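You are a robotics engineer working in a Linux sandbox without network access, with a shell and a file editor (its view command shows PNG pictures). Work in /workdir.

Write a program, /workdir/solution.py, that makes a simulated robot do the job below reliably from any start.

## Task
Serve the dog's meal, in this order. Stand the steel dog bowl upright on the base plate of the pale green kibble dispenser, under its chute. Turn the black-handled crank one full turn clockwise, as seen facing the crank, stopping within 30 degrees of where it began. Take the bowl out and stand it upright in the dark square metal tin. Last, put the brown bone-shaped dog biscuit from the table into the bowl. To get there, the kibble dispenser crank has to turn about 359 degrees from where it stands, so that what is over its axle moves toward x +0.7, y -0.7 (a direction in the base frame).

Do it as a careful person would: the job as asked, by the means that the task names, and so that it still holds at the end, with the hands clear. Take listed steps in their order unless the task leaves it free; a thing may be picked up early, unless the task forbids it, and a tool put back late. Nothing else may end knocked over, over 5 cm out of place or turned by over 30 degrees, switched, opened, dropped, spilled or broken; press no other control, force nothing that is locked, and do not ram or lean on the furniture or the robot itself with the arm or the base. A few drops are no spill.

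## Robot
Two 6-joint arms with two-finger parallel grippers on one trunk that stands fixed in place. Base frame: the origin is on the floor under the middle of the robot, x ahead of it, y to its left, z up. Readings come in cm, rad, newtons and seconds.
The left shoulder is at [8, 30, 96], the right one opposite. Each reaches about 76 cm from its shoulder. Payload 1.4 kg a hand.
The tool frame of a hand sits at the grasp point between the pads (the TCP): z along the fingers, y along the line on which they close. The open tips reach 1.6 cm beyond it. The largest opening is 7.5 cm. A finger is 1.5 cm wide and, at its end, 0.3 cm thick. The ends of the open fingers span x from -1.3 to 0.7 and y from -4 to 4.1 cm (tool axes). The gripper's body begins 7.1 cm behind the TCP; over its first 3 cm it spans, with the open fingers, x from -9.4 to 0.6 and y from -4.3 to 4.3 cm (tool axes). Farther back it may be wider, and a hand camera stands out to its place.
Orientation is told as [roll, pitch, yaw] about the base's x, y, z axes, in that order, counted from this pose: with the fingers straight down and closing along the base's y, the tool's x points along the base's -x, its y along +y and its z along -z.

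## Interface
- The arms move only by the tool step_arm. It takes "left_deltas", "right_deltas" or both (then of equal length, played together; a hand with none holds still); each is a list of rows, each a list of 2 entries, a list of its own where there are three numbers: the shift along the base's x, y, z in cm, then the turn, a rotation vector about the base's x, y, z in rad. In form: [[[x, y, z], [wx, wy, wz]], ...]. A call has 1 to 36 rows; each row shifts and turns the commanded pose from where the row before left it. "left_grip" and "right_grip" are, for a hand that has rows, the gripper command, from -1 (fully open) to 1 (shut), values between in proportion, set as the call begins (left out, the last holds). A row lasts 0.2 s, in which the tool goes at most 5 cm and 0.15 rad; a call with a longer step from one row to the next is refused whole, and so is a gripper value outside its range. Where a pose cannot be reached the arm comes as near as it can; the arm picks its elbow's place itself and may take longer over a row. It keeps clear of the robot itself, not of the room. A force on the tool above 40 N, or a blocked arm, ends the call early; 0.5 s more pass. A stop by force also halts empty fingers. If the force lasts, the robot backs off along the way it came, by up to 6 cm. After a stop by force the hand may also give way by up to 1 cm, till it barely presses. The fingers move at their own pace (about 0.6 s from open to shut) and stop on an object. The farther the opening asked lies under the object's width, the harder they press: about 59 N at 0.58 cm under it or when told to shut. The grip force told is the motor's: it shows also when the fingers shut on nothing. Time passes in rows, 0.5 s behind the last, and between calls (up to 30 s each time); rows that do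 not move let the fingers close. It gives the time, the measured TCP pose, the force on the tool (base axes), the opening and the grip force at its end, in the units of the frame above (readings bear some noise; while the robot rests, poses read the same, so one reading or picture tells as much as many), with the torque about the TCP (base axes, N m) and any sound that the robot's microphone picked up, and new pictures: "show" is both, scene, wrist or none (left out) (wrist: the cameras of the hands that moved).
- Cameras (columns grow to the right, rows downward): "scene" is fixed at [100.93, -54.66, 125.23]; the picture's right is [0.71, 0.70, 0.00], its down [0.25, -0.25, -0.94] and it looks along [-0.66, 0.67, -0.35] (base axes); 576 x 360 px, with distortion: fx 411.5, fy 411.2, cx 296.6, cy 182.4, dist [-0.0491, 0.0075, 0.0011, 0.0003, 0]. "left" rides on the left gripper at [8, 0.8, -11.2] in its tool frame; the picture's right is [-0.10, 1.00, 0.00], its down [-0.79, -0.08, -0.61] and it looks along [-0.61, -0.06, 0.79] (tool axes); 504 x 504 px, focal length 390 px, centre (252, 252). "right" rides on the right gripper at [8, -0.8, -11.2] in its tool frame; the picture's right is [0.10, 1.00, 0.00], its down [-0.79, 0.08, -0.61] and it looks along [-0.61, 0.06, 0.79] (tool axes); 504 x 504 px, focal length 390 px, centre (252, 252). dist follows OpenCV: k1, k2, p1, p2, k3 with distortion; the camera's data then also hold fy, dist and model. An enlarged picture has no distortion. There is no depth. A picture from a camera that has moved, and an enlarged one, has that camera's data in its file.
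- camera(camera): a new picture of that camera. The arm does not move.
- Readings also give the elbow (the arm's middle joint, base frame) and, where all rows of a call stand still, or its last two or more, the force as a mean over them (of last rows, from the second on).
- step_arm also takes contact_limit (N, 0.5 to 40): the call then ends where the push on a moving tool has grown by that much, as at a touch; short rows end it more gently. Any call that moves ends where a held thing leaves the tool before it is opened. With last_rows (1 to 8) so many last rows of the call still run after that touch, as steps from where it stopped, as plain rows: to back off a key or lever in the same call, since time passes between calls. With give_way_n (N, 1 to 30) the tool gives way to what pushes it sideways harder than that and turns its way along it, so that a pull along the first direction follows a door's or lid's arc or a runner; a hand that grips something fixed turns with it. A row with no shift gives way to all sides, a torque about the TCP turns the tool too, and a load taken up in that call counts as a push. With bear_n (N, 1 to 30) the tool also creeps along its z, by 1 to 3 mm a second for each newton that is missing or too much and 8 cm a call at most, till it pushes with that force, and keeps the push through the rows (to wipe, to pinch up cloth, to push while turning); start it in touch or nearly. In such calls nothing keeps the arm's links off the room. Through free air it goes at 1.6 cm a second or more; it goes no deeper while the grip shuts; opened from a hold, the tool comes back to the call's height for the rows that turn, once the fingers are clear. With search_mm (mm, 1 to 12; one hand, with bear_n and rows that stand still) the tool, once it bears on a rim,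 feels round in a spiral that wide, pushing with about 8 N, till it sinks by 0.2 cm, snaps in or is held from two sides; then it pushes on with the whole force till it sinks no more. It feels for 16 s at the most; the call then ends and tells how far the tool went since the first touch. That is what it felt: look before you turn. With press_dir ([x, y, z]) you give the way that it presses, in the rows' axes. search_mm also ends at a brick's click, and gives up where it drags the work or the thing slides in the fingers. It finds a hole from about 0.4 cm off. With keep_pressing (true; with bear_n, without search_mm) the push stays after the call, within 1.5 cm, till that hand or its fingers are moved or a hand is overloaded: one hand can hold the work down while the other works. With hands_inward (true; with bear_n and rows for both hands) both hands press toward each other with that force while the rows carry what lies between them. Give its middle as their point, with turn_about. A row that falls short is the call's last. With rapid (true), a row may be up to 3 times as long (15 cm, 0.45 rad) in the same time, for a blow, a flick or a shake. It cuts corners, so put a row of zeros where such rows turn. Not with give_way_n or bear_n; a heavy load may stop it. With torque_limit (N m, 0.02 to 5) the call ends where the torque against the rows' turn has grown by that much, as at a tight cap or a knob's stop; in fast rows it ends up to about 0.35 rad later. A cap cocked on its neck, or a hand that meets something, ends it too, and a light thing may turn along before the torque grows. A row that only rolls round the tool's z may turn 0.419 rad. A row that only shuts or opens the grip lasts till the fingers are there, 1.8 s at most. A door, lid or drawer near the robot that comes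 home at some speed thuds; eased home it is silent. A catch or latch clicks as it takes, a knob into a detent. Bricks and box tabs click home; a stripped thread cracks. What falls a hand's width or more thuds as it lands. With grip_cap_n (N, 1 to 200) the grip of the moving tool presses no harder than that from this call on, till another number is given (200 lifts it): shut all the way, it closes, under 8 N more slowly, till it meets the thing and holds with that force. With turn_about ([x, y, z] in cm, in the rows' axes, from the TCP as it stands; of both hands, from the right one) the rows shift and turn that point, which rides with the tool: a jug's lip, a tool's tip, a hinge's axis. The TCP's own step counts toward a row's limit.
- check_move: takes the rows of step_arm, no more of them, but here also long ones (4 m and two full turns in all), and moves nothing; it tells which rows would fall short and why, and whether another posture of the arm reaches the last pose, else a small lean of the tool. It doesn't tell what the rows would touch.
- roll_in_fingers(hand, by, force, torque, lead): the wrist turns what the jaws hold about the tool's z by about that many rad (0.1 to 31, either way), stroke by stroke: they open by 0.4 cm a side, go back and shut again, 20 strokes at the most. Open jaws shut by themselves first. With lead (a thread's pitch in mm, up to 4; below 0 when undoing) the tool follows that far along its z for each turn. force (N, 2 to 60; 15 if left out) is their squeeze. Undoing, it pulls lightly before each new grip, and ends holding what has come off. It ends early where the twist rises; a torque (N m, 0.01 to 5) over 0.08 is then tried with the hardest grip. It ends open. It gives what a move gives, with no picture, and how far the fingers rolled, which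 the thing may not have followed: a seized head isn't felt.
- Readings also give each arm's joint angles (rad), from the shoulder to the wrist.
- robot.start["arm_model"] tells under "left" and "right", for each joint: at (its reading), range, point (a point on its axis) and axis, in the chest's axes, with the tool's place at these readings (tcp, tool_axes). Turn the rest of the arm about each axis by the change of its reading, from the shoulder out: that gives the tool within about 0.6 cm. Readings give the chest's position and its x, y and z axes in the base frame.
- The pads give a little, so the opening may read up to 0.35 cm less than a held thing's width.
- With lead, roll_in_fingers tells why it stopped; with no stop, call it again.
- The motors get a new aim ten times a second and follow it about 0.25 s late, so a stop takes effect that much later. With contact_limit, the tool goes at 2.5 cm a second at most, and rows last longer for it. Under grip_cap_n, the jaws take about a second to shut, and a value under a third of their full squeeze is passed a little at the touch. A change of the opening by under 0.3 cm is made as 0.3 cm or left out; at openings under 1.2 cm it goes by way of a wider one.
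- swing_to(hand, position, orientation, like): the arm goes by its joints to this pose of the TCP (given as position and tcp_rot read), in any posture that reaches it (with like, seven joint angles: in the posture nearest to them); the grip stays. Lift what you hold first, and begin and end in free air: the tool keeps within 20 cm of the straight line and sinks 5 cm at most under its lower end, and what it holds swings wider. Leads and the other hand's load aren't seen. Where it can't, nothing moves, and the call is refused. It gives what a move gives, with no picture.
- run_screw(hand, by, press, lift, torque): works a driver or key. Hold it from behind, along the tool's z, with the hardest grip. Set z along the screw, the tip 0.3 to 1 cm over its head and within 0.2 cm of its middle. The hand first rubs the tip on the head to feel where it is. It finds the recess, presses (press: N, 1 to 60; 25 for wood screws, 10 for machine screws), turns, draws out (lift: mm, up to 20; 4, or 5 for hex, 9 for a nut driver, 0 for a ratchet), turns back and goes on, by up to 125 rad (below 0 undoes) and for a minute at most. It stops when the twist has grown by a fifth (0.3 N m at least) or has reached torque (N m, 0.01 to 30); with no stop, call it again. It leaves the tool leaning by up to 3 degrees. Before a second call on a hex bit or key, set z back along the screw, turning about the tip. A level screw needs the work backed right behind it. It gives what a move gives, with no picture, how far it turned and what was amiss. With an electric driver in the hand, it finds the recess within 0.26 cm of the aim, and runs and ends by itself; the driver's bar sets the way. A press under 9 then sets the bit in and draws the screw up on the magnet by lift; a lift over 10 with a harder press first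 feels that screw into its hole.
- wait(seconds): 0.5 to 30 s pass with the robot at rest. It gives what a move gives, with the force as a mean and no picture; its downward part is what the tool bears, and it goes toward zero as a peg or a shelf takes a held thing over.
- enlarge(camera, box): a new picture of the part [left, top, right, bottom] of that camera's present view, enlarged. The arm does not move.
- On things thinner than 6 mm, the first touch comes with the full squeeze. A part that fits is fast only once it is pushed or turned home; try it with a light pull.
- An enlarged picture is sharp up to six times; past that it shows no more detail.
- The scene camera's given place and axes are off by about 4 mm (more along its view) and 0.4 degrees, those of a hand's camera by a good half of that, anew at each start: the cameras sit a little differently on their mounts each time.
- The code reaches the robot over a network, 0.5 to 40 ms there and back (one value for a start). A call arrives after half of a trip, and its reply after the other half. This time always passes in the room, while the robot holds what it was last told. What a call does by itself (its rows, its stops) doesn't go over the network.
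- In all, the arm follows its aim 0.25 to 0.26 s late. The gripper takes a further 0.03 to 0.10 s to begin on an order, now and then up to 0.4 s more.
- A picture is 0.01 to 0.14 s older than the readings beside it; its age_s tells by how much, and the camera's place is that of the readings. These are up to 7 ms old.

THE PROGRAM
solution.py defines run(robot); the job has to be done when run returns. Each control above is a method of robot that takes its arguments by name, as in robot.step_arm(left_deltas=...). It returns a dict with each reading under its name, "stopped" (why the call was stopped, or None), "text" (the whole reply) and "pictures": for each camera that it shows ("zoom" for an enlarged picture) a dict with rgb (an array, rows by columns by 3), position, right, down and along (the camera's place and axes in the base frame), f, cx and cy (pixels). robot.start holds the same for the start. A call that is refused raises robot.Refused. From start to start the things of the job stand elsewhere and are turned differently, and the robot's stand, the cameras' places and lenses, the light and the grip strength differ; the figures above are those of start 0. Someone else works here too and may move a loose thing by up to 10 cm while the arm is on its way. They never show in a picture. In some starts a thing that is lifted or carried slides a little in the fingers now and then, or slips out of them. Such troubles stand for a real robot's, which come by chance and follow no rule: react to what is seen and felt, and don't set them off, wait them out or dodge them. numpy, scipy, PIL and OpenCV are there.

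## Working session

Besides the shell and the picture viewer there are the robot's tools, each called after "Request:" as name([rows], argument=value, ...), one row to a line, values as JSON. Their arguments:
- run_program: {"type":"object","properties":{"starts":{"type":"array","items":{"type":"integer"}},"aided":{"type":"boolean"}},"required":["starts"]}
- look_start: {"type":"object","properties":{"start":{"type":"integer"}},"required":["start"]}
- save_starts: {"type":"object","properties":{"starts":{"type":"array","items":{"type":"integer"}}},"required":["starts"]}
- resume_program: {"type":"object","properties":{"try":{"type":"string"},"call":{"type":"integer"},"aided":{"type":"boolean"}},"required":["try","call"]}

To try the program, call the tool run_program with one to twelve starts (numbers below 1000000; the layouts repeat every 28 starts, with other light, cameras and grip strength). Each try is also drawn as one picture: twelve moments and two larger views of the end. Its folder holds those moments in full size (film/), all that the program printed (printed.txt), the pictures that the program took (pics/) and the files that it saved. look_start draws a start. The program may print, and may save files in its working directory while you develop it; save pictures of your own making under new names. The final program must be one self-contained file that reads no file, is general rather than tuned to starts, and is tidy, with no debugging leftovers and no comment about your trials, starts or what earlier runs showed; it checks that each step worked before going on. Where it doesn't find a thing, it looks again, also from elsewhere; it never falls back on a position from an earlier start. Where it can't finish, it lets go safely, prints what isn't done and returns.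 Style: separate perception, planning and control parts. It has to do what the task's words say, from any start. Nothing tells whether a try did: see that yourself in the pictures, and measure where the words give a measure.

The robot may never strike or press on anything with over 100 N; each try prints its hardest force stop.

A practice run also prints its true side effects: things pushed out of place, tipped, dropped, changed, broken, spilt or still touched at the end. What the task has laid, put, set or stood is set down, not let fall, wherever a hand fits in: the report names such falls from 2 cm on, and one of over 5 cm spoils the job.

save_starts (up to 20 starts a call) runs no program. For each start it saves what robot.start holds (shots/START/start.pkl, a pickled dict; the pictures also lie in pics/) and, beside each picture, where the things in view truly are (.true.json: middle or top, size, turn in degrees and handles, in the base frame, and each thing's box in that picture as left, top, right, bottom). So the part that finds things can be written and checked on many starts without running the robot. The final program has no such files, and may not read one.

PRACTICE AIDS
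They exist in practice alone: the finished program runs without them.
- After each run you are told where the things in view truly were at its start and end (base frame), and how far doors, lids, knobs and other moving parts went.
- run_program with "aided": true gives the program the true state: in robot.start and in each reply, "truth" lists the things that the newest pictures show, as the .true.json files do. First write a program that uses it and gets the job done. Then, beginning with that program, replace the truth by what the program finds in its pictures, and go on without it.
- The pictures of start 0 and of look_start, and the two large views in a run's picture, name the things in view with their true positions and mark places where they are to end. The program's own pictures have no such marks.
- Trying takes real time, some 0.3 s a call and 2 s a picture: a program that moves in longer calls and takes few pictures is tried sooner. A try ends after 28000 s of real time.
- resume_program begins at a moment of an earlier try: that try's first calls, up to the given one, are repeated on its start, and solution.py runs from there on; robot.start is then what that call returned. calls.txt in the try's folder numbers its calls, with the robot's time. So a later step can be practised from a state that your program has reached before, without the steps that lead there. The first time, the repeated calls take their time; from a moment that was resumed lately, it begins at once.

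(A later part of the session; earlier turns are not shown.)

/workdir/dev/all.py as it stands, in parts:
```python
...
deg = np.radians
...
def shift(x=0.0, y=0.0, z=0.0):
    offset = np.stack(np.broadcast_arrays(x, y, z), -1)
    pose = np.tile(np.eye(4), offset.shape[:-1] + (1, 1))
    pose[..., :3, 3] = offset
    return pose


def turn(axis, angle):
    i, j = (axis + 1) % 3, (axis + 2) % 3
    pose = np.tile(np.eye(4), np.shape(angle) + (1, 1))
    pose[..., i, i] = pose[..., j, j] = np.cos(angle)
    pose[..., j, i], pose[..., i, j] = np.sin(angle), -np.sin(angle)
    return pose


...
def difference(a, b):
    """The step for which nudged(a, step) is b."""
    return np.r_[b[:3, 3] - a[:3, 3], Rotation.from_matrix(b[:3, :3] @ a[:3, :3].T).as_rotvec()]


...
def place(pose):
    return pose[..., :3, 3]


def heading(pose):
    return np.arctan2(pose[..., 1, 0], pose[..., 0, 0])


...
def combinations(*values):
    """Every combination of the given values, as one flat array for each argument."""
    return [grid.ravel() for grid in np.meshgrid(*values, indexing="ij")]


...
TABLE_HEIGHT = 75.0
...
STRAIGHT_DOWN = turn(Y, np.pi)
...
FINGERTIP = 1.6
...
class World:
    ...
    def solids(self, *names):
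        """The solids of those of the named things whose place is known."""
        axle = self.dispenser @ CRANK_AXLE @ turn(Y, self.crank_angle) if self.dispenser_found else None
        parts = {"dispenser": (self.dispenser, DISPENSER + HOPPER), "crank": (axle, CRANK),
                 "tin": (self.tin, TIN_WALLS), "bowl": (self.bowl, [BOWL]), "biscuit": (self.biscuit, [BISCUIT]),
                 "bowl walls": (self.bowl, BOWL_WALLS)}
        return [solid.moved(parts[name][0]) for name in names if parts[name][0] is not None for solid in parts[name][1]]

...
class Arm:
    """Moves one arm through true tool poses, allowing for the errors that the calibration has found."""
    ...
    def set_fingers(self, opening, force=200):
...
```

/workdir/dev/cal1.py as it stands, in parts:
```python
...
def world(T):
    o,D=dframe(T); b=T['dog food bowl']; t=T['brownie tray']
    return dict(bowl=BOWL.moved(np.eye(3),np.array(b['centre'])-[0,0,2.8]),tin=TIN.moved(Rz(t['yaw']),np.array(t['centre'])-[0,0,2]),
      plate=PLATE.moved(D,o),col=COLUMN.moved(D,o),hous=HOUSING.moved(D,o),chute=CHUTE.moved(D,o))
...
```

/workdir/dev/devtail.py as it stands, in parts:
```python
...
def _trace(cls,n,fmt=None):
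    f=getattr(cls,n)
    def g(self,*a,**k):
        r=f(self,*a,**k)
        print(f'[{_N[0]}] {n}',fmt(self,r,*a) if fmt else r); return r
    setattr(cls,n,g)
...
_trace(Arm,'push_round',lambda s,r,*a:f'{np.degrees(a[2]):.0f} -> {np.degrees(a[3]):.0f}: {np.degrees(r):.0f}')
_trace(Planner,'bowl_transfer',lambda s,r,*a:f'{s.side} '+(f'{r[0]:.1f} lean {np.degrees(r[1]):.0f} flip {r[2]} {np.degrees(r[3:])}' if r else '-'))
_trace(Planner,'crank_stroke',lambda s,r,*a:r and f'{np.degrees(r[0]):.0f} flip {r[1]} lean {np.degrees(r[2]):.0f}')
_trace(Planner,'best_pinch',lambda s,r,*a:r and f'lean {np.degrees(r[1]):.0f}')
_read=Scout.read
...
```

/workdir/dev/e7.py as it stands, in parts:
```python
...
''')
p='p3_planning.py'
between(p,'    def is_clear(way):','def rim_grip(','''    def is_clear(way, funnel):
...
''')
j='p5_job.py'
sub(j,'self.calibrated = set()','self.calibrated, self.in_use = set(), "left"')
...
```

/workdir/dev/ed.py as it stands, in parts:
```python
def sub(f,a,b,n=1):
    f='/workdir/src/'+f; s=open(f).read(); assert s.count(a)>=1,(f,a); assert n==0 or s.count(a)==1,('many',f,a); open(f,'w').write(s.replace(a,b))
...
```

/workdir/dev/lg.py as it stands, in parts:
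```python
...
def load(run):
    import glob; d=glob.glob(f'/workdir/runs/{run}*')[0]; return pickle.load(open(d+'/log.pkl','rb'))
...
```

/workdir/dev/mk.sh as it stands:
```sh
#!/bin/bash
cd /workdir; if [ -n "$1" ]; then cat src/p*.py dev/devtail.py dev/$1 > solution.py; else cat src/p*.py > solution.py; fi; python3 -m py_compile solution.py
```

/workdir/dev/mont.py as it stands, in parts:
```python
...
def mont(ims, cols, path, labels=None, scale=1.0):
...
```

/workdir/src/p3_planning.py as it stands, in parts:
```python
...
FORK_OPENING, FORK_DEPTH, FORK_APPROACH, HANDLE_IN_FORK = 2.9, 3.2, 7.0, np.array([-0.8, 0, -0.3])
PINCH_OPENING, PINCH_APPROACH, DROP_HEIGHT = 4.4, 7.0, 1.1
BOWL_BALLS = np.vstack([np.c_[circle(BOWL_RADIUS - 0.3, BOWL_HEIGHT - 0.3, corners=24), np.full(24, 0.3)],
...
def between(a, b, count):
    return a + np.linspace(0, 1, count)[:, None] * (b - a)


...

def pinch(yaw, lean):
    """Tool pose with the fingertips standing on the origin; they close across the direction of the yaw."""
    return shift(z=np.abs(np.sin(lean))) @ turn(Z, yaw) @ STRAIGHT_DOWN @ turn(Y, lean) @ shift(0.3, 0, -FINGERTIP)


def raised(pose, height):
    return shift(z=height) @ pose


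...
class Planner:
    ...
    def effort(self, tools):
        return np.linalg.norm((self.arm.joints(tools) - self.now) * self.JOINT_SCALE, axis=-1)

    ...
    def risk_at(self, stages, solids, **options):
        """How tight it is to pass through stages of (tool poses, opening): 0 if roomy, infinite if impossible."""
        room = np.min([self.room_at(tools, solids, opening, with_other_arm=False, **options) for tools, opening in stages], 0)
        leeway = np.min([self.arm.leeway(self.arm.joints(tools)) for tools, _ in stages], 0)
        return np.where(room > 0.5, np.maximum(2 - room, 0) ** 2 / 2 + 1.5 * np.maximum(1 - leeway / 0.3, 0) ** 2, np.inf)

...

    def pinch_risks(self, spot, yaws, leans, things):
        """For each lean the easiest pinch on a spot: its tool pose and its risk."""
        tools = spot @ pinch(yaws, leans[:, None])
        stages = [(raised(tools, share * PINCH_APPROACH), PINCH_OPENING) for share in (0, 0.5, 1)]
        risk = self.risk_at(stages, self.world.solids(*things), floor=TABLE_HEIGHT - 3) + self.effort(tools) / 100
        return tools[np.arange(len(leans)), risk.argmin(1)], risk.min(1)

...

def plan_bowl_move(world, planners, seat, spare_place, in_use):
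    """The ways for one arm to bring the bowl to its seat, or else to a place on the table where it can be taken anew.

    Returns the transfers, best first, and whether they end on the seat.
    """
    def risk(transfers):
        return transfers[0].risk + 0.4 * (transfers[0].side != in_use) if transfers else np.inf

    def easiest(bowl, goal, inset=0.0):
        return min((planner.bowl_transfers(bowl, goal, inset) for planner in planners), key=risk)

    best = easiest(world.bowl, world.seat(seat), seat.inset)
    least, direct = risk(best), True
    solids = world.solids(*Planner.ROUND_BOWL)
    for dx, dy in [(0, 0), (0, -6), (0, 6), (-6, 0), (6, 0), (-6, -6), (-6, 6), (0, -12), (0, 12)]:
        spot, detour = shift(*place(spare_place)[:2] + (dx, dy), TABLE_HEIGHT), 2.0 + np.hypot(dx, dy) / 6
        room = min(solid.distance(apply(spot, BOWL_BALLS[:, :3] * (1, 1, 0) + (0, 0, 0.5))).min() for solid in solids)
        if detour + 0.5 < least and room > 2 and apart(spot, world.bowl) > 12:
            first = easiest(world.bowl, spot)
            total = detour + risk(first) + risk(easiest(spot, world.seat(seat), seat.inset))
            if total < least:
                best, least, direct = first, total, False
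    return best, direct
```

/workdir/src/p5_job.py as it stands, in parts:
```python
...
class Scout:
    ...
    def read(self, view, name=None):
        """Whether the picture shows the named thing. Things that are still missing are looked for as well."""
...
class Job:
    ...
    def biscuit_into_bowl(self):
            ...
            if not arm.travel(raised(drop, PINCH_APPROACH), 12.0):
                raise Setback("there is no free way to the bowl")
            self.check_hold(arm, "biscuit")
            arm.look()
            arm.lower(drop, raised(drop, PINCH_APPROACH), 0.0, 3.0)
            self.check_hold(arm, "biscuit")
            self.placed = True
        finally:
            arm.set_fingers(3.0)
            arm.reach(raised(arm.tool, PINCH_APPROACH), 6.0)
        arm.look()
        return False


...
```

```bash
cd /workdir/dev; cat > e8.py <<'E'
from ed import *
p='p3_planning.py'
between(p,'    def pinch_risks(self','def plan_bowl_move','''    def pinch_risks(self, spots, leans, opening, things):
        """For each lean the easiest pinch on one of the spots, the higher the worse: its tool pose and its risk."""
        tools = spots @ pinch(leans[:, None])
        stages = [(raised(tools, share * PINCH_APPROACH), opening) for share in (0, 0.5, 1)]
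        risk = self.risk_at(stages, self.world.solids(*things), floor=TABLE_HEIGHT - 3)
        risk += self.effort(tools) / 100 + place(spots)[:, Z] - place(spots)[:, Z].min()
        return tools[np.arange(len(leans)), risk.argmin(1)], risk.min(1)

    def biscuit_transfer(self):
        """The risk of moving the biscuit, the tool's pose for taking it, and its pose for laying it into the bowl."""
        leans = deg(np.arange(-50, 31, 5))
        picks, pick_risk = self.pinch_risks(self.world.biscuit @ turn(Z, deg([0, 180])), leans, PINCH_OPENING,
                                            ("dispenser", "crank", "tin", "bowl"))
        yaw, along, height = combinations(deg(np.arange(0, 360, 12)), [-1.2, 0, 1.2], DROP_HEIGHTS)
        drops, drop_risk = self.pinch_risks(self.world.bowl @ turn(Z, yaw) @ shift(along, 0, height), leans, PINCH_RELEASE,
                                            ("dispenser", "crank", "tin", "bowl walls"))
        risk = (pick_risk + (leans / deg(45)) ** 2)[:, None] + drop_risk + ((leans - leans[:, None]) / deg(25)) ** 2
        i, j = np.unravel_index(np.argmin(risk), risk.shape)
        return risk[i, j], picks[i], drops[j]


''')
between(p,'def pinch(yaw, lean):','def raised','''def pinch(lean):
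    """Tool pose with the fingertips standing on the origin; they close along its y axis."""
    return shift(z=np.abs(np.sin(lean))) @ STRAIGHT_DOWN @ turn(Y, lean) @ shift(0.3, 0, -FINGERTIP)


''')
sub(p,'PINCH_OPENING, PINCH_APPROACH, DROP_HEIGHT = 4.4, 7.0, 1.1','PINCH_OPENING, PINCH_RELEASE, PINCH_APPROACH, DROP_HEIGHTS = 4.4, 2.6, 7.0, (1.0, 1.6)')
sub('p5_job.py','arm.set_fingers(3.0)','arm.set_fingers(PINCH_RELEASE)')
E
python3 e8.py; python3 t12.py 16 20 27 26 0
python3 - <<'E'
s=open('devtail.py').read()
s=s.replace("""_trace(Planner,'bowl_transfer',lambda s,r,*a:f'{s.side} '+(f'{r[0]:.1f} lean {np.degrees(r[1]):.0f} flip {r[2]} {np.degrees(r[3:])}' if r else '-'))""",
"""def _d(t): return f"{t.side} risk {t.risk:.1f} lean {np.degrees(np.arccos(-t.grip[2,2])):.0f} brg {np.degrees(np.arctan2(t.grip[1,3],t.grip[0,3]))%360:.0f} sw {np.degrees(heading(t.goal)):.0f}"
_trace(Job,'plan_bowl',lambda s,r,*a:_d(r[0][0])+('' if r[1] else ' SPOT'))""")
s=s.replace("""_trace(Planner,'best_pinch',lambda s,r,*a:r and f'lean {np.degrees(r[1]):.0f}')""","""_trace(Planner,'biscuit_transfer',lambda s,r,*a:f'{s.side} {r[0]:.1f} leans {np.degrees(np.arccos(-r[1][2,2])):.0f} {np.degrees(np.arccos(-r[2][2,2])):.0f}')
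_move=Arm.move
def _m(self,tool,*a,**k):
    _move(self,tool,*a,**k); d=difference(tool,self.tool)[:3]
    if np.linalg.norm(d)>1.2 or 0.15<self.opening<1.5 and np.linalg.norm(d)>0.7: print(f'     [{_N[0]}] lag {d} w {self.opening}')
Arm.move=_m""")
open('devtail.py','w').write(s)
E
./mk.sh none.py
```

```text
16 r risk 0.0 lean 24 brg 103 sw 5 n6 | r risk 0.4 lean 42 brg 113 sw 25 n8 | bis ['3.3/35/50', '2.6/40/50'] 6s
20 r risk 0.0 lean 24 brg 113 sw 0 n6 | r risk 0.6 lean 51 brg 120 sw 0 n8 | bis ['2.9/25/50', '2.8/30/50'] 6s
27 r risk 0.8 lean 56 brg 144 sw 0 n6 | l risk 1.9 lean 61 brg 213 sw 0 n7 | bis ['2.3/5/20', 'inf/50/50'] 3s
26 r risk 0.4 lean 42 brg 143 sw 0 n5 | l risk 0.8 lean 56 brg 201 sw -5 n10 | bis ['2.3/5/20', 'inf/50/50'] 6s
0 l risk 0.4 lean 42 brg 217 sw 0 n5 | l risk 0.4 lean 42 brg 217 sw -20 n10 | bis ['1.0/5/5', 'inf/50/50'] 8s
```

Request:
run_program(starts=[0,16,13,4], aided=true)

```text
start 0: the program ran to its end; ended at 398 s after 242 calls; force stops 0; side effects: dog biscuit was dropped, not set down; dog biscuit was let fall 17 cm into its place; picture: runs/015_start0/film.png
truly, at the start (base frame, cm): dog food bowl middle [38.1, 10.0, 77.8], turned -130.0 degrees; kibble dispenser stand top [61.5, 2.1, 76.2], turned -45.0 degrees; kibble dispenser crank middle [61.9, -2.3, 98.1], turned to 1.2 degrees (shut 0.0, open 360.0); brownie tray top [52.5, 30.8, 75.4], turned -126.0 degrees; dog biscuit middle [23.5, 16.3, 75.5], turned -144.0 degrees; brownie tray middle [52.5, 30.8, 77.0], turned -126.0 degrees; kibble dispenser middle [63.6, 4.2, 98.5], turned -45.0 degrees
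truly, at the end (base frame, cm): dog food bowl middle [53.2, 29.6, 78.2], turned -152.0 degrees; kibble dispenser stand top [61.5, 2.1, 76.2], turned -45.0 degrees; kibble dispenser crank middle [61.8, -2.2, 97.5], turned to 371.0 degrees (shut 0.0, open 360.0); brownie tray top [52.5, 30.8, 75.4], turned -126.0 degrees; dog biscuit middle [51.5, 27.6, 77.1], turned 152.0 degrees; brownie tray middle [52.5, 30.8, 77.0], turned -126.0 degrees
truly, parts that move: kibble dispenser crank turns from 0 (shut) to 360 (open) degrees: 1.2 at the start, 1.2 to 371 on the way, 371 at the end
eft confirm_bowl [61.9  0.9 76.2] 0 err [ 0.2 -0.2 -0. ] -0
[158] lower left short 0.54 off [-0.01 -0.07  0.54] F [-2.9, 2.4, 3.5]
[162] set_fingers (0,) -> 0.69
     [163] lag [-0.55  0.43 -2.17] w 0.69
     [164] lag [-0.58  0.4  -0.77] w 0.38
  [166] held NOT SEEN centre [61.62  0.94 81.51] tilt 1 true [62.0, -0.2, 79.9] 3
  [177] held NOT SEEN centre [53.73 30.68 84.78] tilt 0 true [53.8, 28.8, 83.2] 7
     [178] lag [0.51 0.21 0.62] w 0.29
     [179] lag [0.57 0.13 0.41] w 0.29
     [181] lag [ 1.14 -0.03  2.08] w 0.29
[181] lower left short 1.38 off [ 1.14 -0.03  1.38] F [-6.2, 0.9, 13.0]
[183] set_fingers (2.4,) -> 2.41
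     [184] lag [-0.96 -0.24 -1.44] w 2.39
[189] set_fingers (7.5,) -> 7.5
  [190] left find_bowl [53.2 29.6 75.4] -0 err [ 0. -0.  0.] 0
  [190] left find_tin -
[191] set_fingers (7.5,) -> 7.5
  [192] left find_tin [52.9 30.6 75. ] 54 err [ 0.4 -0.2 -0. ] 0
[193] set_fingers (7.5,) -> 7.5
  [194] left find_bowl [53.3 29.6 75.4] 0 err [ 0.1 -0.   0. ] -0
  [194] left find_tin -
[195] set_fingers (7.5,) -> 7.5
  [196] left find_tin [53.  30.6 75. ] 54 err [ 0.5 -0.2 -0. ] 0
  [197] scene find_dispenser [63.6  4.2 75. ] -45 err [ 0.  -0.1  0. ] -0
  [197] scene find_biscuit -
[198] set_fingers (7.5,) -> 7.5
  [199] left find_biscuit -
[201] set_fingers (7.5,) -> 7.5
  [202] left find_biscuit -
[203] set_fingers (7.5,) -> 7.5
  [204] left find_biscuit -
[205] set_fingers (7.5,) -> 7.5
  [206] left find_biscuit -
[207] set_fingers (7.5,) -> 7.5
  [208] left find_biscuit [23.6 16.3 75. ] 36 err [0.1 0.  0. ] 0
[209] set_fingers (7.5,) -> 7.5
  [210] left find_biscuit [23.4 16.8 75. ] 36 err [-0.1  0.5  0. ] 0
[210] biscuit_transfer left 0.8 leans 5 5
[210] biscuit_transfer right inf leans 50 50
[211] set_fingers (7.5,) -> 7.5
  [212] left find_biscuit [23.3 16.6 75. ] 36 err [-0.2  0.3  0. ] 0
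[212] biscuit_transfer left 0.7 leans 5 5
  [214] left find_biscuit [23.4 16.5 75. ] 36 err [-0.1  0.2  0. ] 0
[216] set_fingers (4.4,) -> 4.39
[220] lower left short 0.02 off [ 0.21 -0.28  0.02] F [0.5, -0.9, 2.3]
[223] set_fingers (0, 5) -> 2.54
[232] lower left short 0.42 off [0.34 0.08 0.42] F [-0.7, 0.4, 1.4]
[232] set_fingers (2.6,) -> 2.54
     [233] lag [-0.92  0.11 -1.94] w 2.54
  [237] heard: thud
[238] set_fingers (7.5,) -> 7.5
  [239] left find_bowl [53.3 29.5 75.4] -0 err [ 0.1 -0.1 -0. ] 0
  [239] left find_tin -
[240] set_fingers (7.5,) -> 7.5
  [241] left find_tin [52.6 30.8 74.9] 54 err [ 0.1  0.  -0.1] 0
The meal is served.
cpu 103

start 16: the program ran to its end; ended at 309 s after 222 calls; force stops 0; side effects: dog biscuit was dropped, not set down; dog biscuit was let fall 12 cm into its place; picture: runs/015_start16/film.png
truly, at the start (base frame, cm): dog food bowl middle [33.2, -3.2, 77.8], turned 130.0 degrees; kibble dispenser stand top [50.0, -27.0, 76.2], turned -90.0 degrees; kibble dispenser crank middle [47.2, -30.3, 98.1], turned to 1.2 degrees (shut 0.0, open 360.0); brownie tray top [65.5, -1.2, 75.4], turned -80.0 degrees; dog biscuit middle [35.7, 20.8, 75.5], turned -112.0 degrees; kibble dispenser middle [53.0, -27.0, 98.5], turned -90.0 degrees; brownie tray middle [65.5, -1.2, 77.0], turned -80.0 degrees
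truly, at the end (base frame, cm): dog food bowl middle [66.8, -0.6, 78.2], turned 170.0 degrees; kibble dispenser stand top [50.0, -27.0, 76.2], turned -90.0 degrees; kibble dispenser crank middle [47.1, -30.3, 97.6], turned to 369.6 degrees (shut 0.0, open 360.0); brownie tray top [65.5, -1.2, 75.4], turned -80.0 degrees; dog biscuit middle [53.9, -2.9, 76.3], turned 94.0 degrees; kibble dispenser middle [53.0, -27.0, 98.5], turned -90.0 degrees
truly, parts that move: kibble dispenser crank turns from 0 (shut) to 360 (open) degrees: 1.2 at the start, 1.2 to 369.6 on the way, 369.6 at the end
 47 brg 111 sw 30
[138] set_fingers (7.5,) -> 7.5
  [139] right find_tin [66.2 -0.9 75. ] 9 err [ 0.7  0.3 -0. ] -1
[140] set_fingers (7.5,) -> 7.5
  [141] right find_bowl [ 50.2 -27.2  76.2] -1 err [ 0.3 -0.2 -0. ] 0
[141] plan_bowl right risk 0.6 lean 47 brg 111 sw 30
[143] set_fingers (3.0,) -> 2.99
  [147] right confirm_bowl [ 50.3 -27.1  76.2] -1 err [ 0.4 -0.1 -0. ] 0
[150] lower right short 0.11 off [0.01 0.18 0.11] F [-0.5, 0.2, 3.5]
[153] set_fingers (0,) -> 0.6
     [154] lag [-1.36 -0.08 -1.95] w 0.6
     [155] lag [-0.62 -0.03 -0.64] w 0.6
  [157] held NOT SEEN centre [ 50.26 -27.19  81.69] tilt 0 true [50.4, -26.5, 81.4] 2
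     [158] lag [ 0.7  -0.13  0.6 ] w 0.6
     [161] lag [-0.14  0.28  0.74] w 0.6
     [164] lag [0.39 0.25 0.54] w 0.6
     [165] lag [-0.28 -0.14 -1.05] w 0.6
     [166] lag [-0.1  -0.17 -0.97] w 0.6
  [167] held shift [ 0.03 -0.   -0.31] centre [66.8  -1.65 83.17] tilt 2 true [66.3, -1.0, 82.7] 3
     [168] lag [ 0.17 -0.44 -0.73] w 0.6
     [170] lag [0.27 0.27 2.68] w 0.6
     [173] lag [0.32 0.28 1.19] w 0.6
[173] lower right short 0.49 off [0.32 0.28 0.49] F [4.5, 2.4, -0.2]
[175] set_fingers (2.4,) -> 2.39
[180] set_fingers (7.5,) -> 7.5
  [181] right find_bowl [67.4 -0.6 75.4] 0 err [0.6 0.  0. ] 0
  [181] right find_tin -
[182] set_fingers (7.5,) -> 7.5
  [183] right find_tin [65.4 -1.3 75. ] 8 err [-0.1 -0.1 -0. ] -2
[184] set_fingers (7.5,) -> 7.5
  [185] right find_bowl [67.  -0.8 75.4] -0 err [ 0.2 -0.2  0. ] 0
  [185] right find_tin -
[186] set_fingers (7.5,) -> 7.5
  [187] right find_tin [65.7 -1.3 75. ] 9 err [ 0.2 -0.1 -0. ] -1
[187] biscuit_transfer left 3.7 leans 35 50
[187] biscuit_transfer right 3.2 leans 35 50
[188] set_fingers (7.5,) -> 7.5
  [189] right find_biscuit [35.4 21.  75. ] 66 err [-0.3  0.2  0. ] -2
[189] biscuit_transfer right 2.9 leans 35 50
  [191] right find_biscuit [35.6 21.1 75. ] 66 err [-0.1  0.3  0. ] -2
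[193] set_fingers (4.4,) -> 4.39
[197] lower right short 0.39 off [0.06 0.2  0.39] F [-1.2, -1.0, 2.2]
[200] set_fingers (0, 5) -> 2.53
     [201] lag [-0.3  -0.46 -1.83] w 2.53
[210] lower right short 0.84 off [0.22 0.08 0.84] F [-9.0, -3.4, 2.5]
[210] set_fingers (2.6,) -> 2.53
     [211] lag [-0.63 -0.4  -3.34] w 2.53
  [216] heard: thud
[217] set_fingers (7.5,) -> 7.5
  [218] right find_bowl [66.9 -0.5 75.4] 0 err [0.1 0.1 0. ] 0
  [218] right find_tin -
[219] set_fingers (7.5,) -> 7.5
  [220] right find_tin [66.  -1.1 74.9] 9 err [ 0.5  0.1 -0.1] -1
The meal is served.
cpu 43

start 13: the program ran to its end; ended at 368 s after 244 calls; force stops 0; side effects: dog biscuit was dropped, not set down; dog biscuit was let fall 9 cm into its place; picture: runs/015_start13/film.png
truly, at the start (base frame, cm): dog food bowl middle [42.6, 3.6, 77.8], turned -159.0 degrees; kibble dispenser stand top [72.1, -1.4, 76.2], turned -45.0 degrees; kibble dispenser crank middle [72.5, -5.8, 98.1], turned to 1.2 degrees (shut 0.0, open 360.0); brownie tray top [65.0, 28.1, 75.4], turned -53.0 degrees; dog biscuit middle [27.3, 11.6, 75.5], turned 97.0 degrees; brownie tray middle [65.0, 28.1, 77.0], turned -53.0 degrees
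truly, at the end (base frame, cm): dog food bowl middle [65.9, 28.5, 78.2], turned -154.0 degrees; kibble dispenser stand top [72.2, -1.4, 76.2], turned -45.0 degrees; kibble dispenser crank middle [72.4, -5.6, 97.2], turned to 377.0 degrees (shut 0.0, open 360.0); brownie tray top [65.0, 28.1, 75.4], turned -53.0 degrees; dog biscuit middle [66.0, 24.6, 77.0], turned -177.0 degrees
truly, parts that move: kibble dispenser crank turns from 0 (shut) to 360 (open) degrees: 1.2 at the start, 0.5 to 377 on the way, 377 at the end
.25 1.15] w 0.64
     [159] lag [0.37 0.28 1.1 ] w 0.64
[159] lower right short 0.40 off [0.37 0.28 0.4 ] F [-2.8, -2.7, 3.8]
[161] set_fingers (2.4,) -> 2.44
[163] plan_bowl left risk 0.0 lean 24 brg 172 sw 0
[166] set_fingers (7.5,) -> 7.5
  [167] left find_dispenser [74.7  0.5 75. ] -45 err [ 0.4 -0.2  0. ] -0
[168] set_fingers (7.5,) -> 7.5
  [169] left find_dispenser [74.7  0.6 75. ] -45 err [ 0.3 -0.1  0. ] -0
[170] set_fingers (7.5,) -> 7.5
  [171] left find_tin [65.4 28.2 74.9] 37 err [ 0.4  0.1 -0.1] -0
[172] set_fingers (7.5,) -> 7.5
  [173] left find_bowl [42.9  4.5 75. ] 0 err [ 0.1 -0.3 -0. ] -0
[173] plan_bowl left risk 0.0 lean 24 brg 172 sw 0
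[175] set_fingers (3.0,) -> 3.01
  [181] left confirm_bowl [43.1  4.5 75. ] 0 err [ 0.3 -0.3  0. ] 0
[184] lower left short -0.07 off [-0.07  0.11 -0.07] F [-0.8, -1.0, 1.8]
[186] set_fingers (0,) -> 0.54
     [187] lag [-1.35  1.1  -1.86] w 0.54
  [190] held shift [-0.18 -0.16  0.05] centre [42.79  4.23 81.91] tilt 1 true [42.4, 4.6, 81.9] 0
  [197] held shift [-0.01 -0.04 -0.02] centre [66.31 27.92 84.42] tilt 0 true [65.8, 28.2, 84.4] 0
[200] lower left short -0.03 off [ 0.17  0.01 -0.03] F [-5.1, -0.8, 3.9]
[202] set_fingers (2.4,) -> 2.44
     [203] lag [ 0.7  -0.08 -1.06] w 2.44
[208] set_fingers (7.5,) -> 7.48
  [209] left find_bowl [66.2 28.2 75.4] -0 err [ 0.3 -0.3  0. ] -0
  [209] left find_tin -
[210] set_fingers (7.5,) -> 7.48
  [211] left find_tin [65.3 28.1 74.9] 37 err [ 0.3  0.  -0.1] -0
[212] set_fingers (7.5,) -> 7.48
  [213] left find_bowl [66.2 28.4 75.4] -0 err [ 0.3 -0.1  0. ] 0
  [213] left find_tin [65.2 28.1 74.9] 37 err [ 0.2 -0.  -0.1] -0
[213] biscuit_transfer left 1.3 leans 25 35
[213] biscuit_transfer right inf leans 50 50
[214] set_fingers (7.5,) -> 7.48
  [215] left find_biscuit [27.  11.4 75. ] 96 err [-0.3 -0.2  0. ] -1
[215] biscuit_transfer left 1.3 leans 25 35
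  [217] left find_biscuit [27.3 12.  75. ] 96 err [0.  0.4 0. ] -1
[219] set_fingers (4.4,) -> 4.38
[222] lower left short -0.08 off [-0.01 -0.04 -0.08] F [-1.0, 0.8, 6.7]
[225] set_fingers (0, 5) -> 2.57
[234] lower left short 0.28 off [0.22 0.07 0.28] F [0.0, -1.3, 2.2]
[234] set_fingers (2.6,) -> 2.57
     [235] lag [-0.91  0.12 -2.58] w 2.57
  [239] heard: thud
[240] set_fingers (7.5,) -> 7.46
  [241] left find_bowl [66.2 28.4 75.4] -0 err [ 0.3 -0.1 -0. ] 0
  [241] left find_tin -
[242] set_fingers (7.5,) -> 7.46
  [243] left find_tin [65.3 28.  75. ] 37 err [ 0.3 -0.1 -0. ] -0
The meal is served.
cpu 62

start 4: the program ran to its end; ended at 374 s after 259 calls; force stops 0; side effects: dog biscuit was dropped, not set down; dog biscuit was let fall 15 cm into its place; picture: runs/015_start4/film.png
truly, at the start (base frame, cm): dog food bowl middle [30.9, 15.5, 77.8], turned -59.0 degrees; kibble dispenser stand top [45.0, -12.0, 76.2], turned -90.0 degrees; kibble dispenser crank middle [42.2, -15.3, 98.1], turned to 1.2 degrees (shut 0.0, open 360.0); brownie tray top [53.0, 14.0, 75.4], turned 90.0 degrees; dog biscuit middle [22.2, 32.1, 75.5], turned -39.0 degrees; kibble dispenser middle [48.0, -12.0, 98.5], turned -90.0 degrees; brownie tray middle [53.0, 14.0, 77.0], turned 90.0 degrees; apple middle [80.0, -28.7, 79.0], turned -179.0 degrees
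truly, at the end (base frame, cm): dog food bowl middle [52.5, 11.5, 78.2], turned -49.0 degrees; kibble dispenser stand top [46.7, -11.8, 76.2], turned -92.0 degrees; brownie tray top [51.2, 11.0, 75.4], turned 90.0 degrees; dog biscuit middle [48.4, 23.7, 76.3], turned -161.0 degrees; kibble dispenser middle [49.7, -11.9, 98.5], turned -92.0 degrees; brownie tray middle [51.2, 11.0, 77.0], turned 90.0 degrees
truly, parts that move: kibble dispenser crank turns from 0 (shut) to 360 (open) degrees: 1.2 at the start, 1.2 to 354.9 on the way, 354.9 at the end
51 0.48] w 0.36
     [174] lag [2.02 1.06 2.48] w 0.33
[174] lower right short 1.78 off [2.02 1.06 1.78] F [-11.6, -0.1, 10.0]
[176] set_fingers (2.4,) -> 2.46
     [177] lag [-0.66 -1.18 -1.77] w 2.46
Setback: the bowl came down on something.
[178] plan_bowl right risk 0.6 lean 51 brg 125 sw 5
[182] set_fingers (7.5,) -> 7.5
  [183] right find_tin [51.4 11.3 75. ] 0 err [ 0.2  0.3 -0. ] 0
[184] set_fingers (7.5,) -> 7.5
  [185] right find_bowl [ 47.9 -11.   76.2] 0 err [ 0.7 -0.1 -0. ] -0
[185] plan_bowl right risk 0.3 lean 42 brg 123 sw 10
[187] set_fingers (3.0,) -> 3.03
  [191] right confirm_bowl [ 47.7 -10.9  76.2] 0 err [ 0.5  0.  -0. ] 0
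[195] lower right short 0.06 off [-0.05  0.15  0.06] F [2.4, 0.7, 1.0]
[197] set_fingers (0,) -> 0.6
     [198] lag [-0.89 -0.43 -1.99] w 0.57
     [199] lag [-0.64 -0.17 -0.83] w 0.57
     [200] lag [-0.58 -0.15 -0.58] w 0.57
  [201] held NOT SEEN centre [ 47.3  -11.13  81.14] tilt 2 true [47.1, -10.6, 80.7] 3
     [204] lag [1.86 0.35 1.6 ] w 0.57
     [205] lag [ 0.46 -0.    1.16] w 0.54
  [208] held shift [-0.18  0.13 -0.32] centre [51.96 10.82 84.23] tilt 4 true [52.3, 11.3, 83.9] 3
     [211] lag [-0.17 -0.18 -0.79] w 0.54
     [213] lag [0.13 0.25 1.15] w 0.54
[213] lower right short 0.45 off [0.13 0.25 0.45] F [1.0, 0.5, 0.8]
[215] set_fingers (2.4,) -> 2.43
[219] set_fingers (7.5,) -> 7.5
  [220] right find_bowl [52.6 11.6 75.4] 0 err [0.1 0.1 0. ] -0
  [220] right find_tin [51.4 11.1 74.9] 0 err [ 0.2  0.1 -0.1] 0
[221] set_fingers (7.5,) -> 7.5
  [222] right find_bowl [53.  11.7 75.4] -0 err [0.5 0.2 0. ] 0
  [222] right find_tin -
[223] set_fingers (7.5,) -> 7.5
  [224] right find_tin [51.5 10.6 75. ] 0 err [ 0.3 -0.4  0. ] 0
[224] biscuit_transfer left 1.4 leans 5 5
[224] biscuit_transfer right inf leans 50 50
[228] set_fingers (7.5,) -> 7.5
  [229] left find_biscuit [21.9 32.1 75. ] 138 err [-0.3 -0.   0. ] -3
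[229] biscuit_transfer left 1.2 leans 5 5
  [232] left find_biscuit [22.1 32.4 75. ] 138 err [-0.1  0.3  0. ] -3
[234] set_fingers (4.4,) -> 4.41
[237] lower left short -0.14 off [ 0.11  0.   -0.14] F [-0.2, -0.2, 3.4]
[240] set_fingers (0, 5) -> 2.55
[250] lower left short 0.62 off [ 0.21 -0.17  0.62] F [-4.3, 2.2, 1.2]
[250] set_fingers (2.6,) -> 2.55
     [251] lag [-0.48  0.2  -2.01] w 2.55
  [256] heard: thud
[257] set_fingers (7.5,) -> 7.5
  [258] left find_bowl [52.7 11.7 75.4] 0 err [0.2 0.2 0. ] 0
  [258] left find_tin [51.4 11.1 75. ] 0 err [ 0.2  0.1 -0. ] 0
The meal is served.
cpu 52
```

```bash
cd /workdir; grep -v "set_fingers (7.5" runs/015_start4/printed.txt | head -120
```

```text
  [1] scene find_bowl [31.1 16.2 75. ] -0 err [0.2 0.7 0. ] 0
  [1] scene find_biscuit [22.1 33.  75. ] 144 err [-0.1  0.9  0. ] 3
  [4] scene find_dispenser -
  [7] left find_dispenser [ 48.  -11.9  75. ] -90 err [0.  0.1 0. ] -0
  [7] left find_tin [53.  14.2 75. ] 1 err [ 0.   0.2 -0. ] 1
  [9] left find_dispenser [ 48.1 -11.7  75. ] -90 err [0.1 0.3 0. ] 0
  [11] left find_dispenser [ 48.1 -11.7  75. ] -90 err [0.1 0.3 0. ] 0
  [13] left find_dispenser [ 48.2 -11.7  75. ] -90 err [0.2 0.3 0. ] 0
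[13] plan_bowl right risk 0.1 lean 20 brg 169 sw -15
  [16] right find_dispenser [ 48.3 -11.6  75. ] -90 err [0.3 0.4 0. ] 0
  [18] right find_dispenser [ 48.3 -11.7  75. ] -90 err [0.3 0.3 0. ] 0
  [20] right find_dispenser [ 48.3 -11.8  75. ] -90 err [0.3 0.2 0. ] 0
  [22] right find_bowl [30.9 15.6 75. ] -0 err [0.  0.1 0. ] 0
[22] plan_bowl right risk 0.1 lean 20 brg 169 sw -15
[24] set_fingers (3.0,) -> 3.03
  [29] right confirm_bowl False
Setback: the bowl is no longer where it was.
[29] plan_bowl right risk 0.1 lean 20 brg 169 sw -15
  [33] right find_dispenser [ 48.3 -11.7  75. ] -90 err [0.3 0.3 0. ] 0
  [35] right find_bowl [32.3  6.9 75. ] 0 err [ 0.   0.2 -0. ] -0
  [37] right find_bowl [32.5  6.9 75. ] 1 err [ 0.2  0.2 -0. ] 0
[37] plan_bowl right risk 0.0 lean 24 brg 158 sw -10
[39] set_fingers (3.0,) -> 3.0
  [43] right confirm_bowl [32.4  6.9 75. ] 1 err [ 0.1  0.2 -0. ] 0
[46] lower right short -0.02 off [ 0.13  0.19 -0.02] F [-2.1, -5.3, 2.0]
[49] set_fingers (0,) -> 0.54
     [50] lag [-0.59 -0.92 -2.  ] w 0.54
  [52] held shift [-0.12  0.24  0.09] centre [32.09  7.21 81.66] tilt 0 true [31.8, 7.1, 81.6] 1
  [58] held shift [-0.01  0.21 -0.05] centre [ 44.91 -11.54  81.98] tilt 1 true [44.6, -11.7, 82.1] 1
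[61] lower right short -0.18 off [ 0.09 -0.03 -0.18] F [-0.5, 0.7, 1.2]
[63] set_fingers (2.4,) -> 2.43
  [70] right find_bowl [ 45.4 -11.6  76.2] 0 err [ 0.4  0.4 -0. ] 0
  [70] right find_dispenser [ 48.3 -11.9  75. ] -90 err [0.3 0.1 0. ] -0
  [72] right find_dispenser [ 48.3 -11.9  75. ] -90 err [0.3 0.1 0. ] -0
  [72] right find_crank 4 true 1.2
  [72] right find_bowl [ 45.3 -11.8  76.2] -0 err [0.3 0.2 0. ] 0
[72] crank_stroke 180 flip 0 lean 0
  [75] right find_crank 1 true 1.2
[79] set_fingers (2.9,) -> 2.91
[96] push_round 1 -> 192: 192
  [104] right find_dispenser [ 48.3 -12.1  75. ] -90 err [ 0.3 -0.1  0. ] -0
  [104] right find_crank 184 true 186.6
  [104] right find_bowl [ 45.2 -12.   76.2] 0 err [0.2 0.  0. ] 0
[104] crank_stroke 170 flip 1 lean 8
  [107] right find_crank 186 true 186.6
[111] set_fingers (2.9,) -> 2.88
[127] push_round 186 -> 362: 358
  [134] right find_dispenser [ 48.  -11.9  75. ] -90 err [-0.   0.1  0. ] -0
  [134] right find_crank 358 true 354.5
[134] plan_bowl right risk 0.6 lean 51 brg 120 sw 5
  [136] right find_tin [53.2 14.5 75. ] 0 err [ 0.2  0.5 -0. ] 0
  [138] right find_bowl -
  [140] right find_bowl [ 45.2 -11.6  76.2] 0 err [ 0.2  0.4 -0. ] 0
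[140] plan_bowl right risk 0.6 lean 51 brg 125 sw 5
[142] set_fingers (3.0,) -> 3.0
  [146] right confirm_bowl [ 45.3 -11.7  76.2] 0 err [ 0.3  0.3 -0. ] 0
[148] lower right short -0.13 off [-0.03  0.02 -0.13] F [-0.6, 0.6, 1.6]
[150] set_fingers (0,) -> 0.45
     [151] lag [-1.17 -0.57 -2.06] w 0.45
  [154] held NOT SEEN centre [ 45.43 -11.5   82.09] tilt 1 true [45.1, -11.1, 82.1] 1
  [161] held NOT SEEN centre [53.94 14.01 84.53] tilt 0 true [55.0, 15.0, 81.8] 12
     [162] lag [0.61 0.57 2.06] w 0.39
     [163] lag [0.66 0.72 1.64] w 0.42
[163] lower right short 3.14 off [0.66 0.72 3.14] F [-8.5, -10.7, 2.9]
     [164] lag [-0.52 -0.81 -3.43] w 0.42
     [165] lag [-0.38 -0.32 -1.02] w 0.42
     [170] lag [-0.41  1.08  0.75] w 0.36
     [173] lag [0.05 0.51 0.48] w 0.36
     [174] lag [2.02 1.06 2.48] w 0.33
[174] lower right short 1.78 off [2.02 1.06 1.78] F [-11.6, -0.1, 10.0]
[176] set_fingers (2.4,) -> 2.46
     [177] lag [-0.66 -1.18 -1.77] w 2.46
Setback: the bowl came down on something.
[178] plan_bowl right risk 0.6 lean 51 brg 125 sw 5
  [183] right find_tin [51.4 11.3 75. ] 0 err [ 0.2  0.3 -0. ] 0
  [185] right find_bowl [ 47.9 -11.   76.2] 0 err [ 0.7 -0.1 -0. ] -0
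[185] plan_bowl right risk 0.3 lean 42 brg 123 sw 10
[187] set_fingers (3.0,) -> 3.03
  [191] right confirm_bowl [ 47.7 -10.9  76.2] 0 err [ 0.5  0.  -0. ] 0
[195] lower right short 0.06 off [-0.05  0.15  0.06] F [2.4, 0.7, 1.0]
[197] set_fingers (0,) -> 0.6
     [198] lag [-0.89 -0.43 -1.99] w 0.57
     [199] lag [-0.64 -0.17 -0.83] w 0.57
     [200] lag [-0.58 -0.15 -0.58] w 0.57
  [201] held NOT SEEN centre [ 47.3  -11.13  81.14] tilt 2 true [47.1, -10.6, 80.7] 3
     [204] lag [1.86 0.35 1.6 ] w 0.57
     [205] lag [ 0.46 -0.    1.16] w 0.54
  [208] held shift [-0.18  0.13 -0.32] centre [51.96 10.82 84.23] tilt 4 true [52.3, 11.3, 83.9] 3
     [211] lag [-0.17 -0.18 -0.79] w 0.54
     [213] lag [0.13 0.25 1.15] w 0.54
[213] lower right short 0.45 off [0.13 0.25 0.45] F [1.0, 0.5, 0.8]
[215] set_fingers (2.4,) -> 2.43
  [220] right find_bowl [52.6 11.6 75.4] 0 err [0.1 0.1 0. ] -0
  [220] right find_tin [51.4 11.1 74.9] 0 err [ 0.2  0.1 -0.1] 0
  [222] right find_bowl [53.  11.7 75.4] -0 err [0.5 0.2 0. ] 0
  [222] right find_tin -
  [224] right find_tin [51.5 10.6 75. ] 0 err [ 0.3 -0.4  0. ] 0
[224] biscuit_transfer left 1.4 leans 5 5
[224] biscuit_transfer right inf leans 50 50
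  [229] left find_biscuit [21.9 32.1 75. ] 138 err [-0.3 -0.   0. ] -3
[229] biscuit_transfer left 1.2 leans 5 5
  [232] left find_biscuit [22.1 32.4 75. ] 138 err [-0.1  0.3  0. ] -3
[234] set_fingers (4.4,) -> 4.41
[237] lower left short -0.14 off [ 0.11  0.   -0.14] F [-0.2, -0.2, 3.4]
[240] set_fingers (0, 5) -> 2.55
[250] lower left short 0.62 off [ 0.21 -0.17  0.62] F [-4.3, 2.2, 1.2]
[250] set_fingers (2.6,) -> 2.55
     [251] lag [-0.48  0.2  -2.01] w 2.55
  [256] heard: thud
  [258] left find_bowl [52.7 11.7 75.4] 0 err [0.2 0.2 0. ] 0
  [258] left find_tin [51.4 11.1 75. ] 0 err [ 0.2  0.1 -0. ] 0
The meal is served.
cpu 52
```

View /workdir/runs/015_start4/film.png

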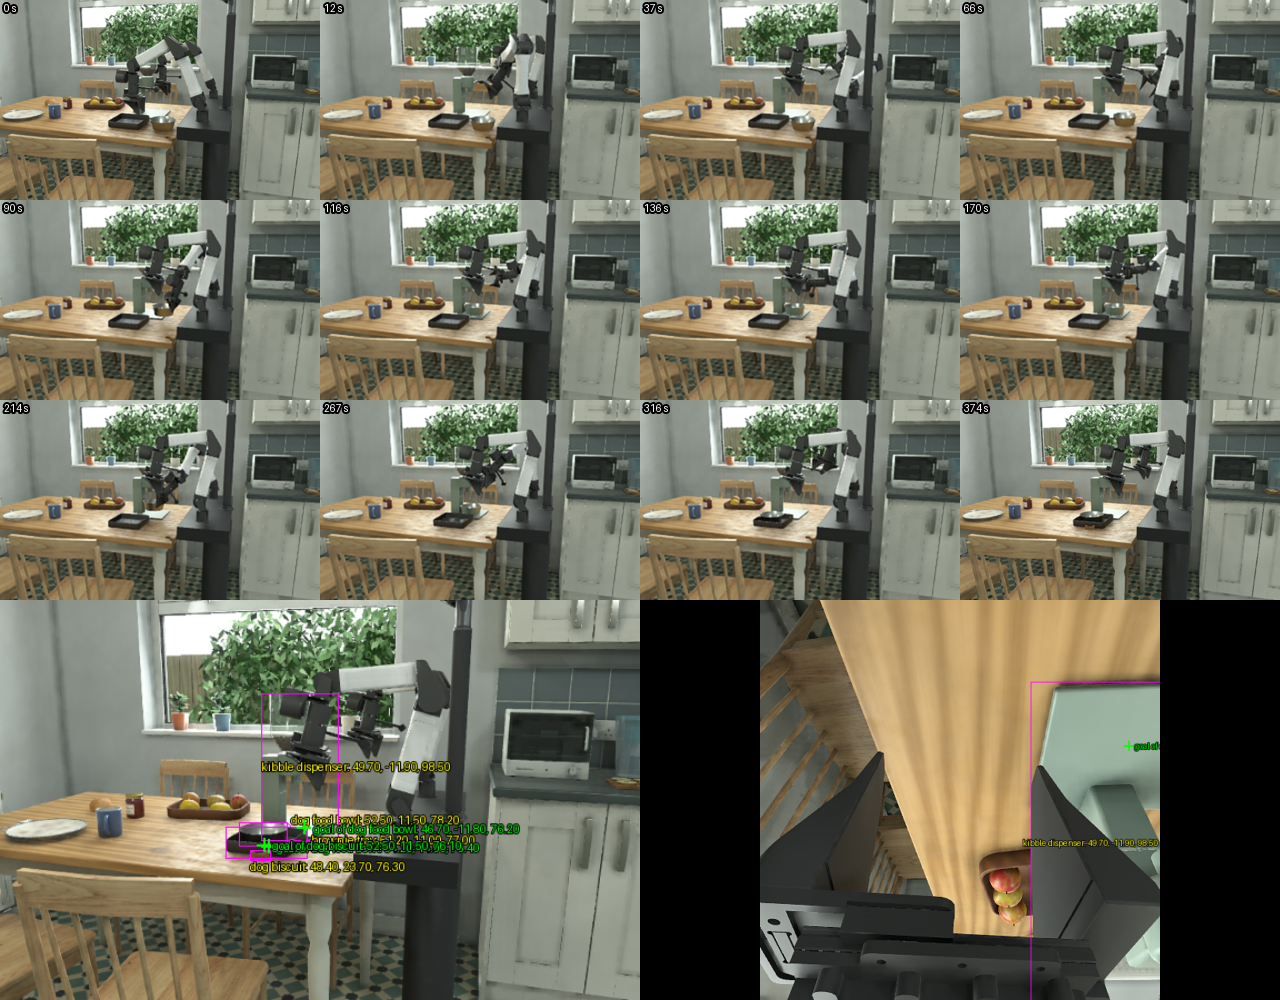

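```bash
cd /workdir/dev; grep -h held ../runs/015_start*/printed.txt; cat > t14.py <<'E'
from lg import *
ims=[];names=[]
for run,ns in (('015_start4',[52,154,161,201,208]),('015_start0',[166,177]),('015_start13',[190]),('015_start16',[157,167])):
    L,st=load(run)
    for l in L:
        if l['n'] in ns: ims.append(l['picture']['rgb'][:380]); names.append(f"{run[4:]} {l['n']}")
L,st=load('015_start13')
for l in L:
    w=l['readings'].get(l['source']+'_width',9)
    if w<1.5 and l['n']<170: ims.append(l['picture']['rgb'][:380]); names.append(f"13 {l['n']}")
mont(ims[:12],4,'a.png',names,0.72)
E
python3 t14.py
```

```text
  [46] held shift [0.14 0.05 0.24] centre [38.51  4.11 82.07] tilt 0 true [38.0, 3.5, 81.9] 0
  [51] held shift [-0.04 -0.11  0.04] centre [61.48  1.86 81.61] tilt 3 true [61.2, 1.2, 81.6] 3
  [166] held NOT SEEN centre [61.62  0.94 81.51] tilt 1 true [62.0, -0.2, 79.9] 3
  [177] held NOT SEEN centre [53.73 30.68 84.78] tilt 0 true [53.8, 28.8, 83.2] 7
  [26] held NOT SEEN centre [43.13  4.11 81.73] tilt 0 true [42.0, 4.2, 81.8] 0
  [34] held shift [ 0.05 -0.06  0.54] centre [72.26 -2.   81.23] tilt 2 true [71.0, -1.3, 80.7] 1
  [148] held NOT SEEN centre [73.21 -1.39 81.48] tilt 1 true [72.1, -0.4, 81.0] 3
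  [156] held NOT SEEN centre [43.17  3.96 82.21] tilt 1 true [42.4, 4.4, 81.7] 1
  [190] held shift [-0.18 -0.16  0.05] centre [42.79  4.23 81.91] tilt 1 true [42.4, 4.6, 81.9] 0
  [197] held shift [-0.01 -0.04 -0.02] centre [66.31 27.92 84.42] tilt 0 true [65.8, 28.2, 84.4] 0
  [38] held shift [0.19 0.29 0.14] centre [33.31 -2.94 81.95] tilt 1 true [33.2, -2.8, 81.9] 1
  [46] held shift [ 0.12 -0.03 -0.06] centre [ 50.15 -27.01  81.66] tilt 0 true [49.8, -26.7, 81.8] 1
  [157] held NOT SEEN centre [ 50.26 -27.19  81.69] tilt 0 true [50.4, -26.5, 81.4] 2
  [167] held shift [ 0.03 -0.   -0.31] centre [66.8  -1.65 83.17] tilt 2 true [66.3, -1.0, 82.7] 3
  [52] held shift [-0.12  0.24  0.09] centre [32.09  7.21 81.66] tilt 0 true [31.8, 7.1, 81.6] 1
  [58] held shift [-0.01  0.21 -0.05] centre [ 44.91 -11.54  81.98] tilt 1 true [44.6, -11.7, 82.1] 1
  [154] held NOT SEEN centre [ 45.43 -11.5   82.09] tilt 1 true [45.1, -11.1, 82.1] 1
  [161] held NOT SEEN centre [53.94 14.01 84.53] tilt 0 true [55.0, 15.0, 81.8] 12
  [201] held NOT SEEN centre [ 47.3  -11.13  81.14] tilt 2 true [47.1, -10.6, 80.7] 3
  [208] held shift [-0.18  0.13 -0.32] centre [51.96 10.82 84.23] tilt 4 true [52.3, 11.3, 83.9] 3
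```

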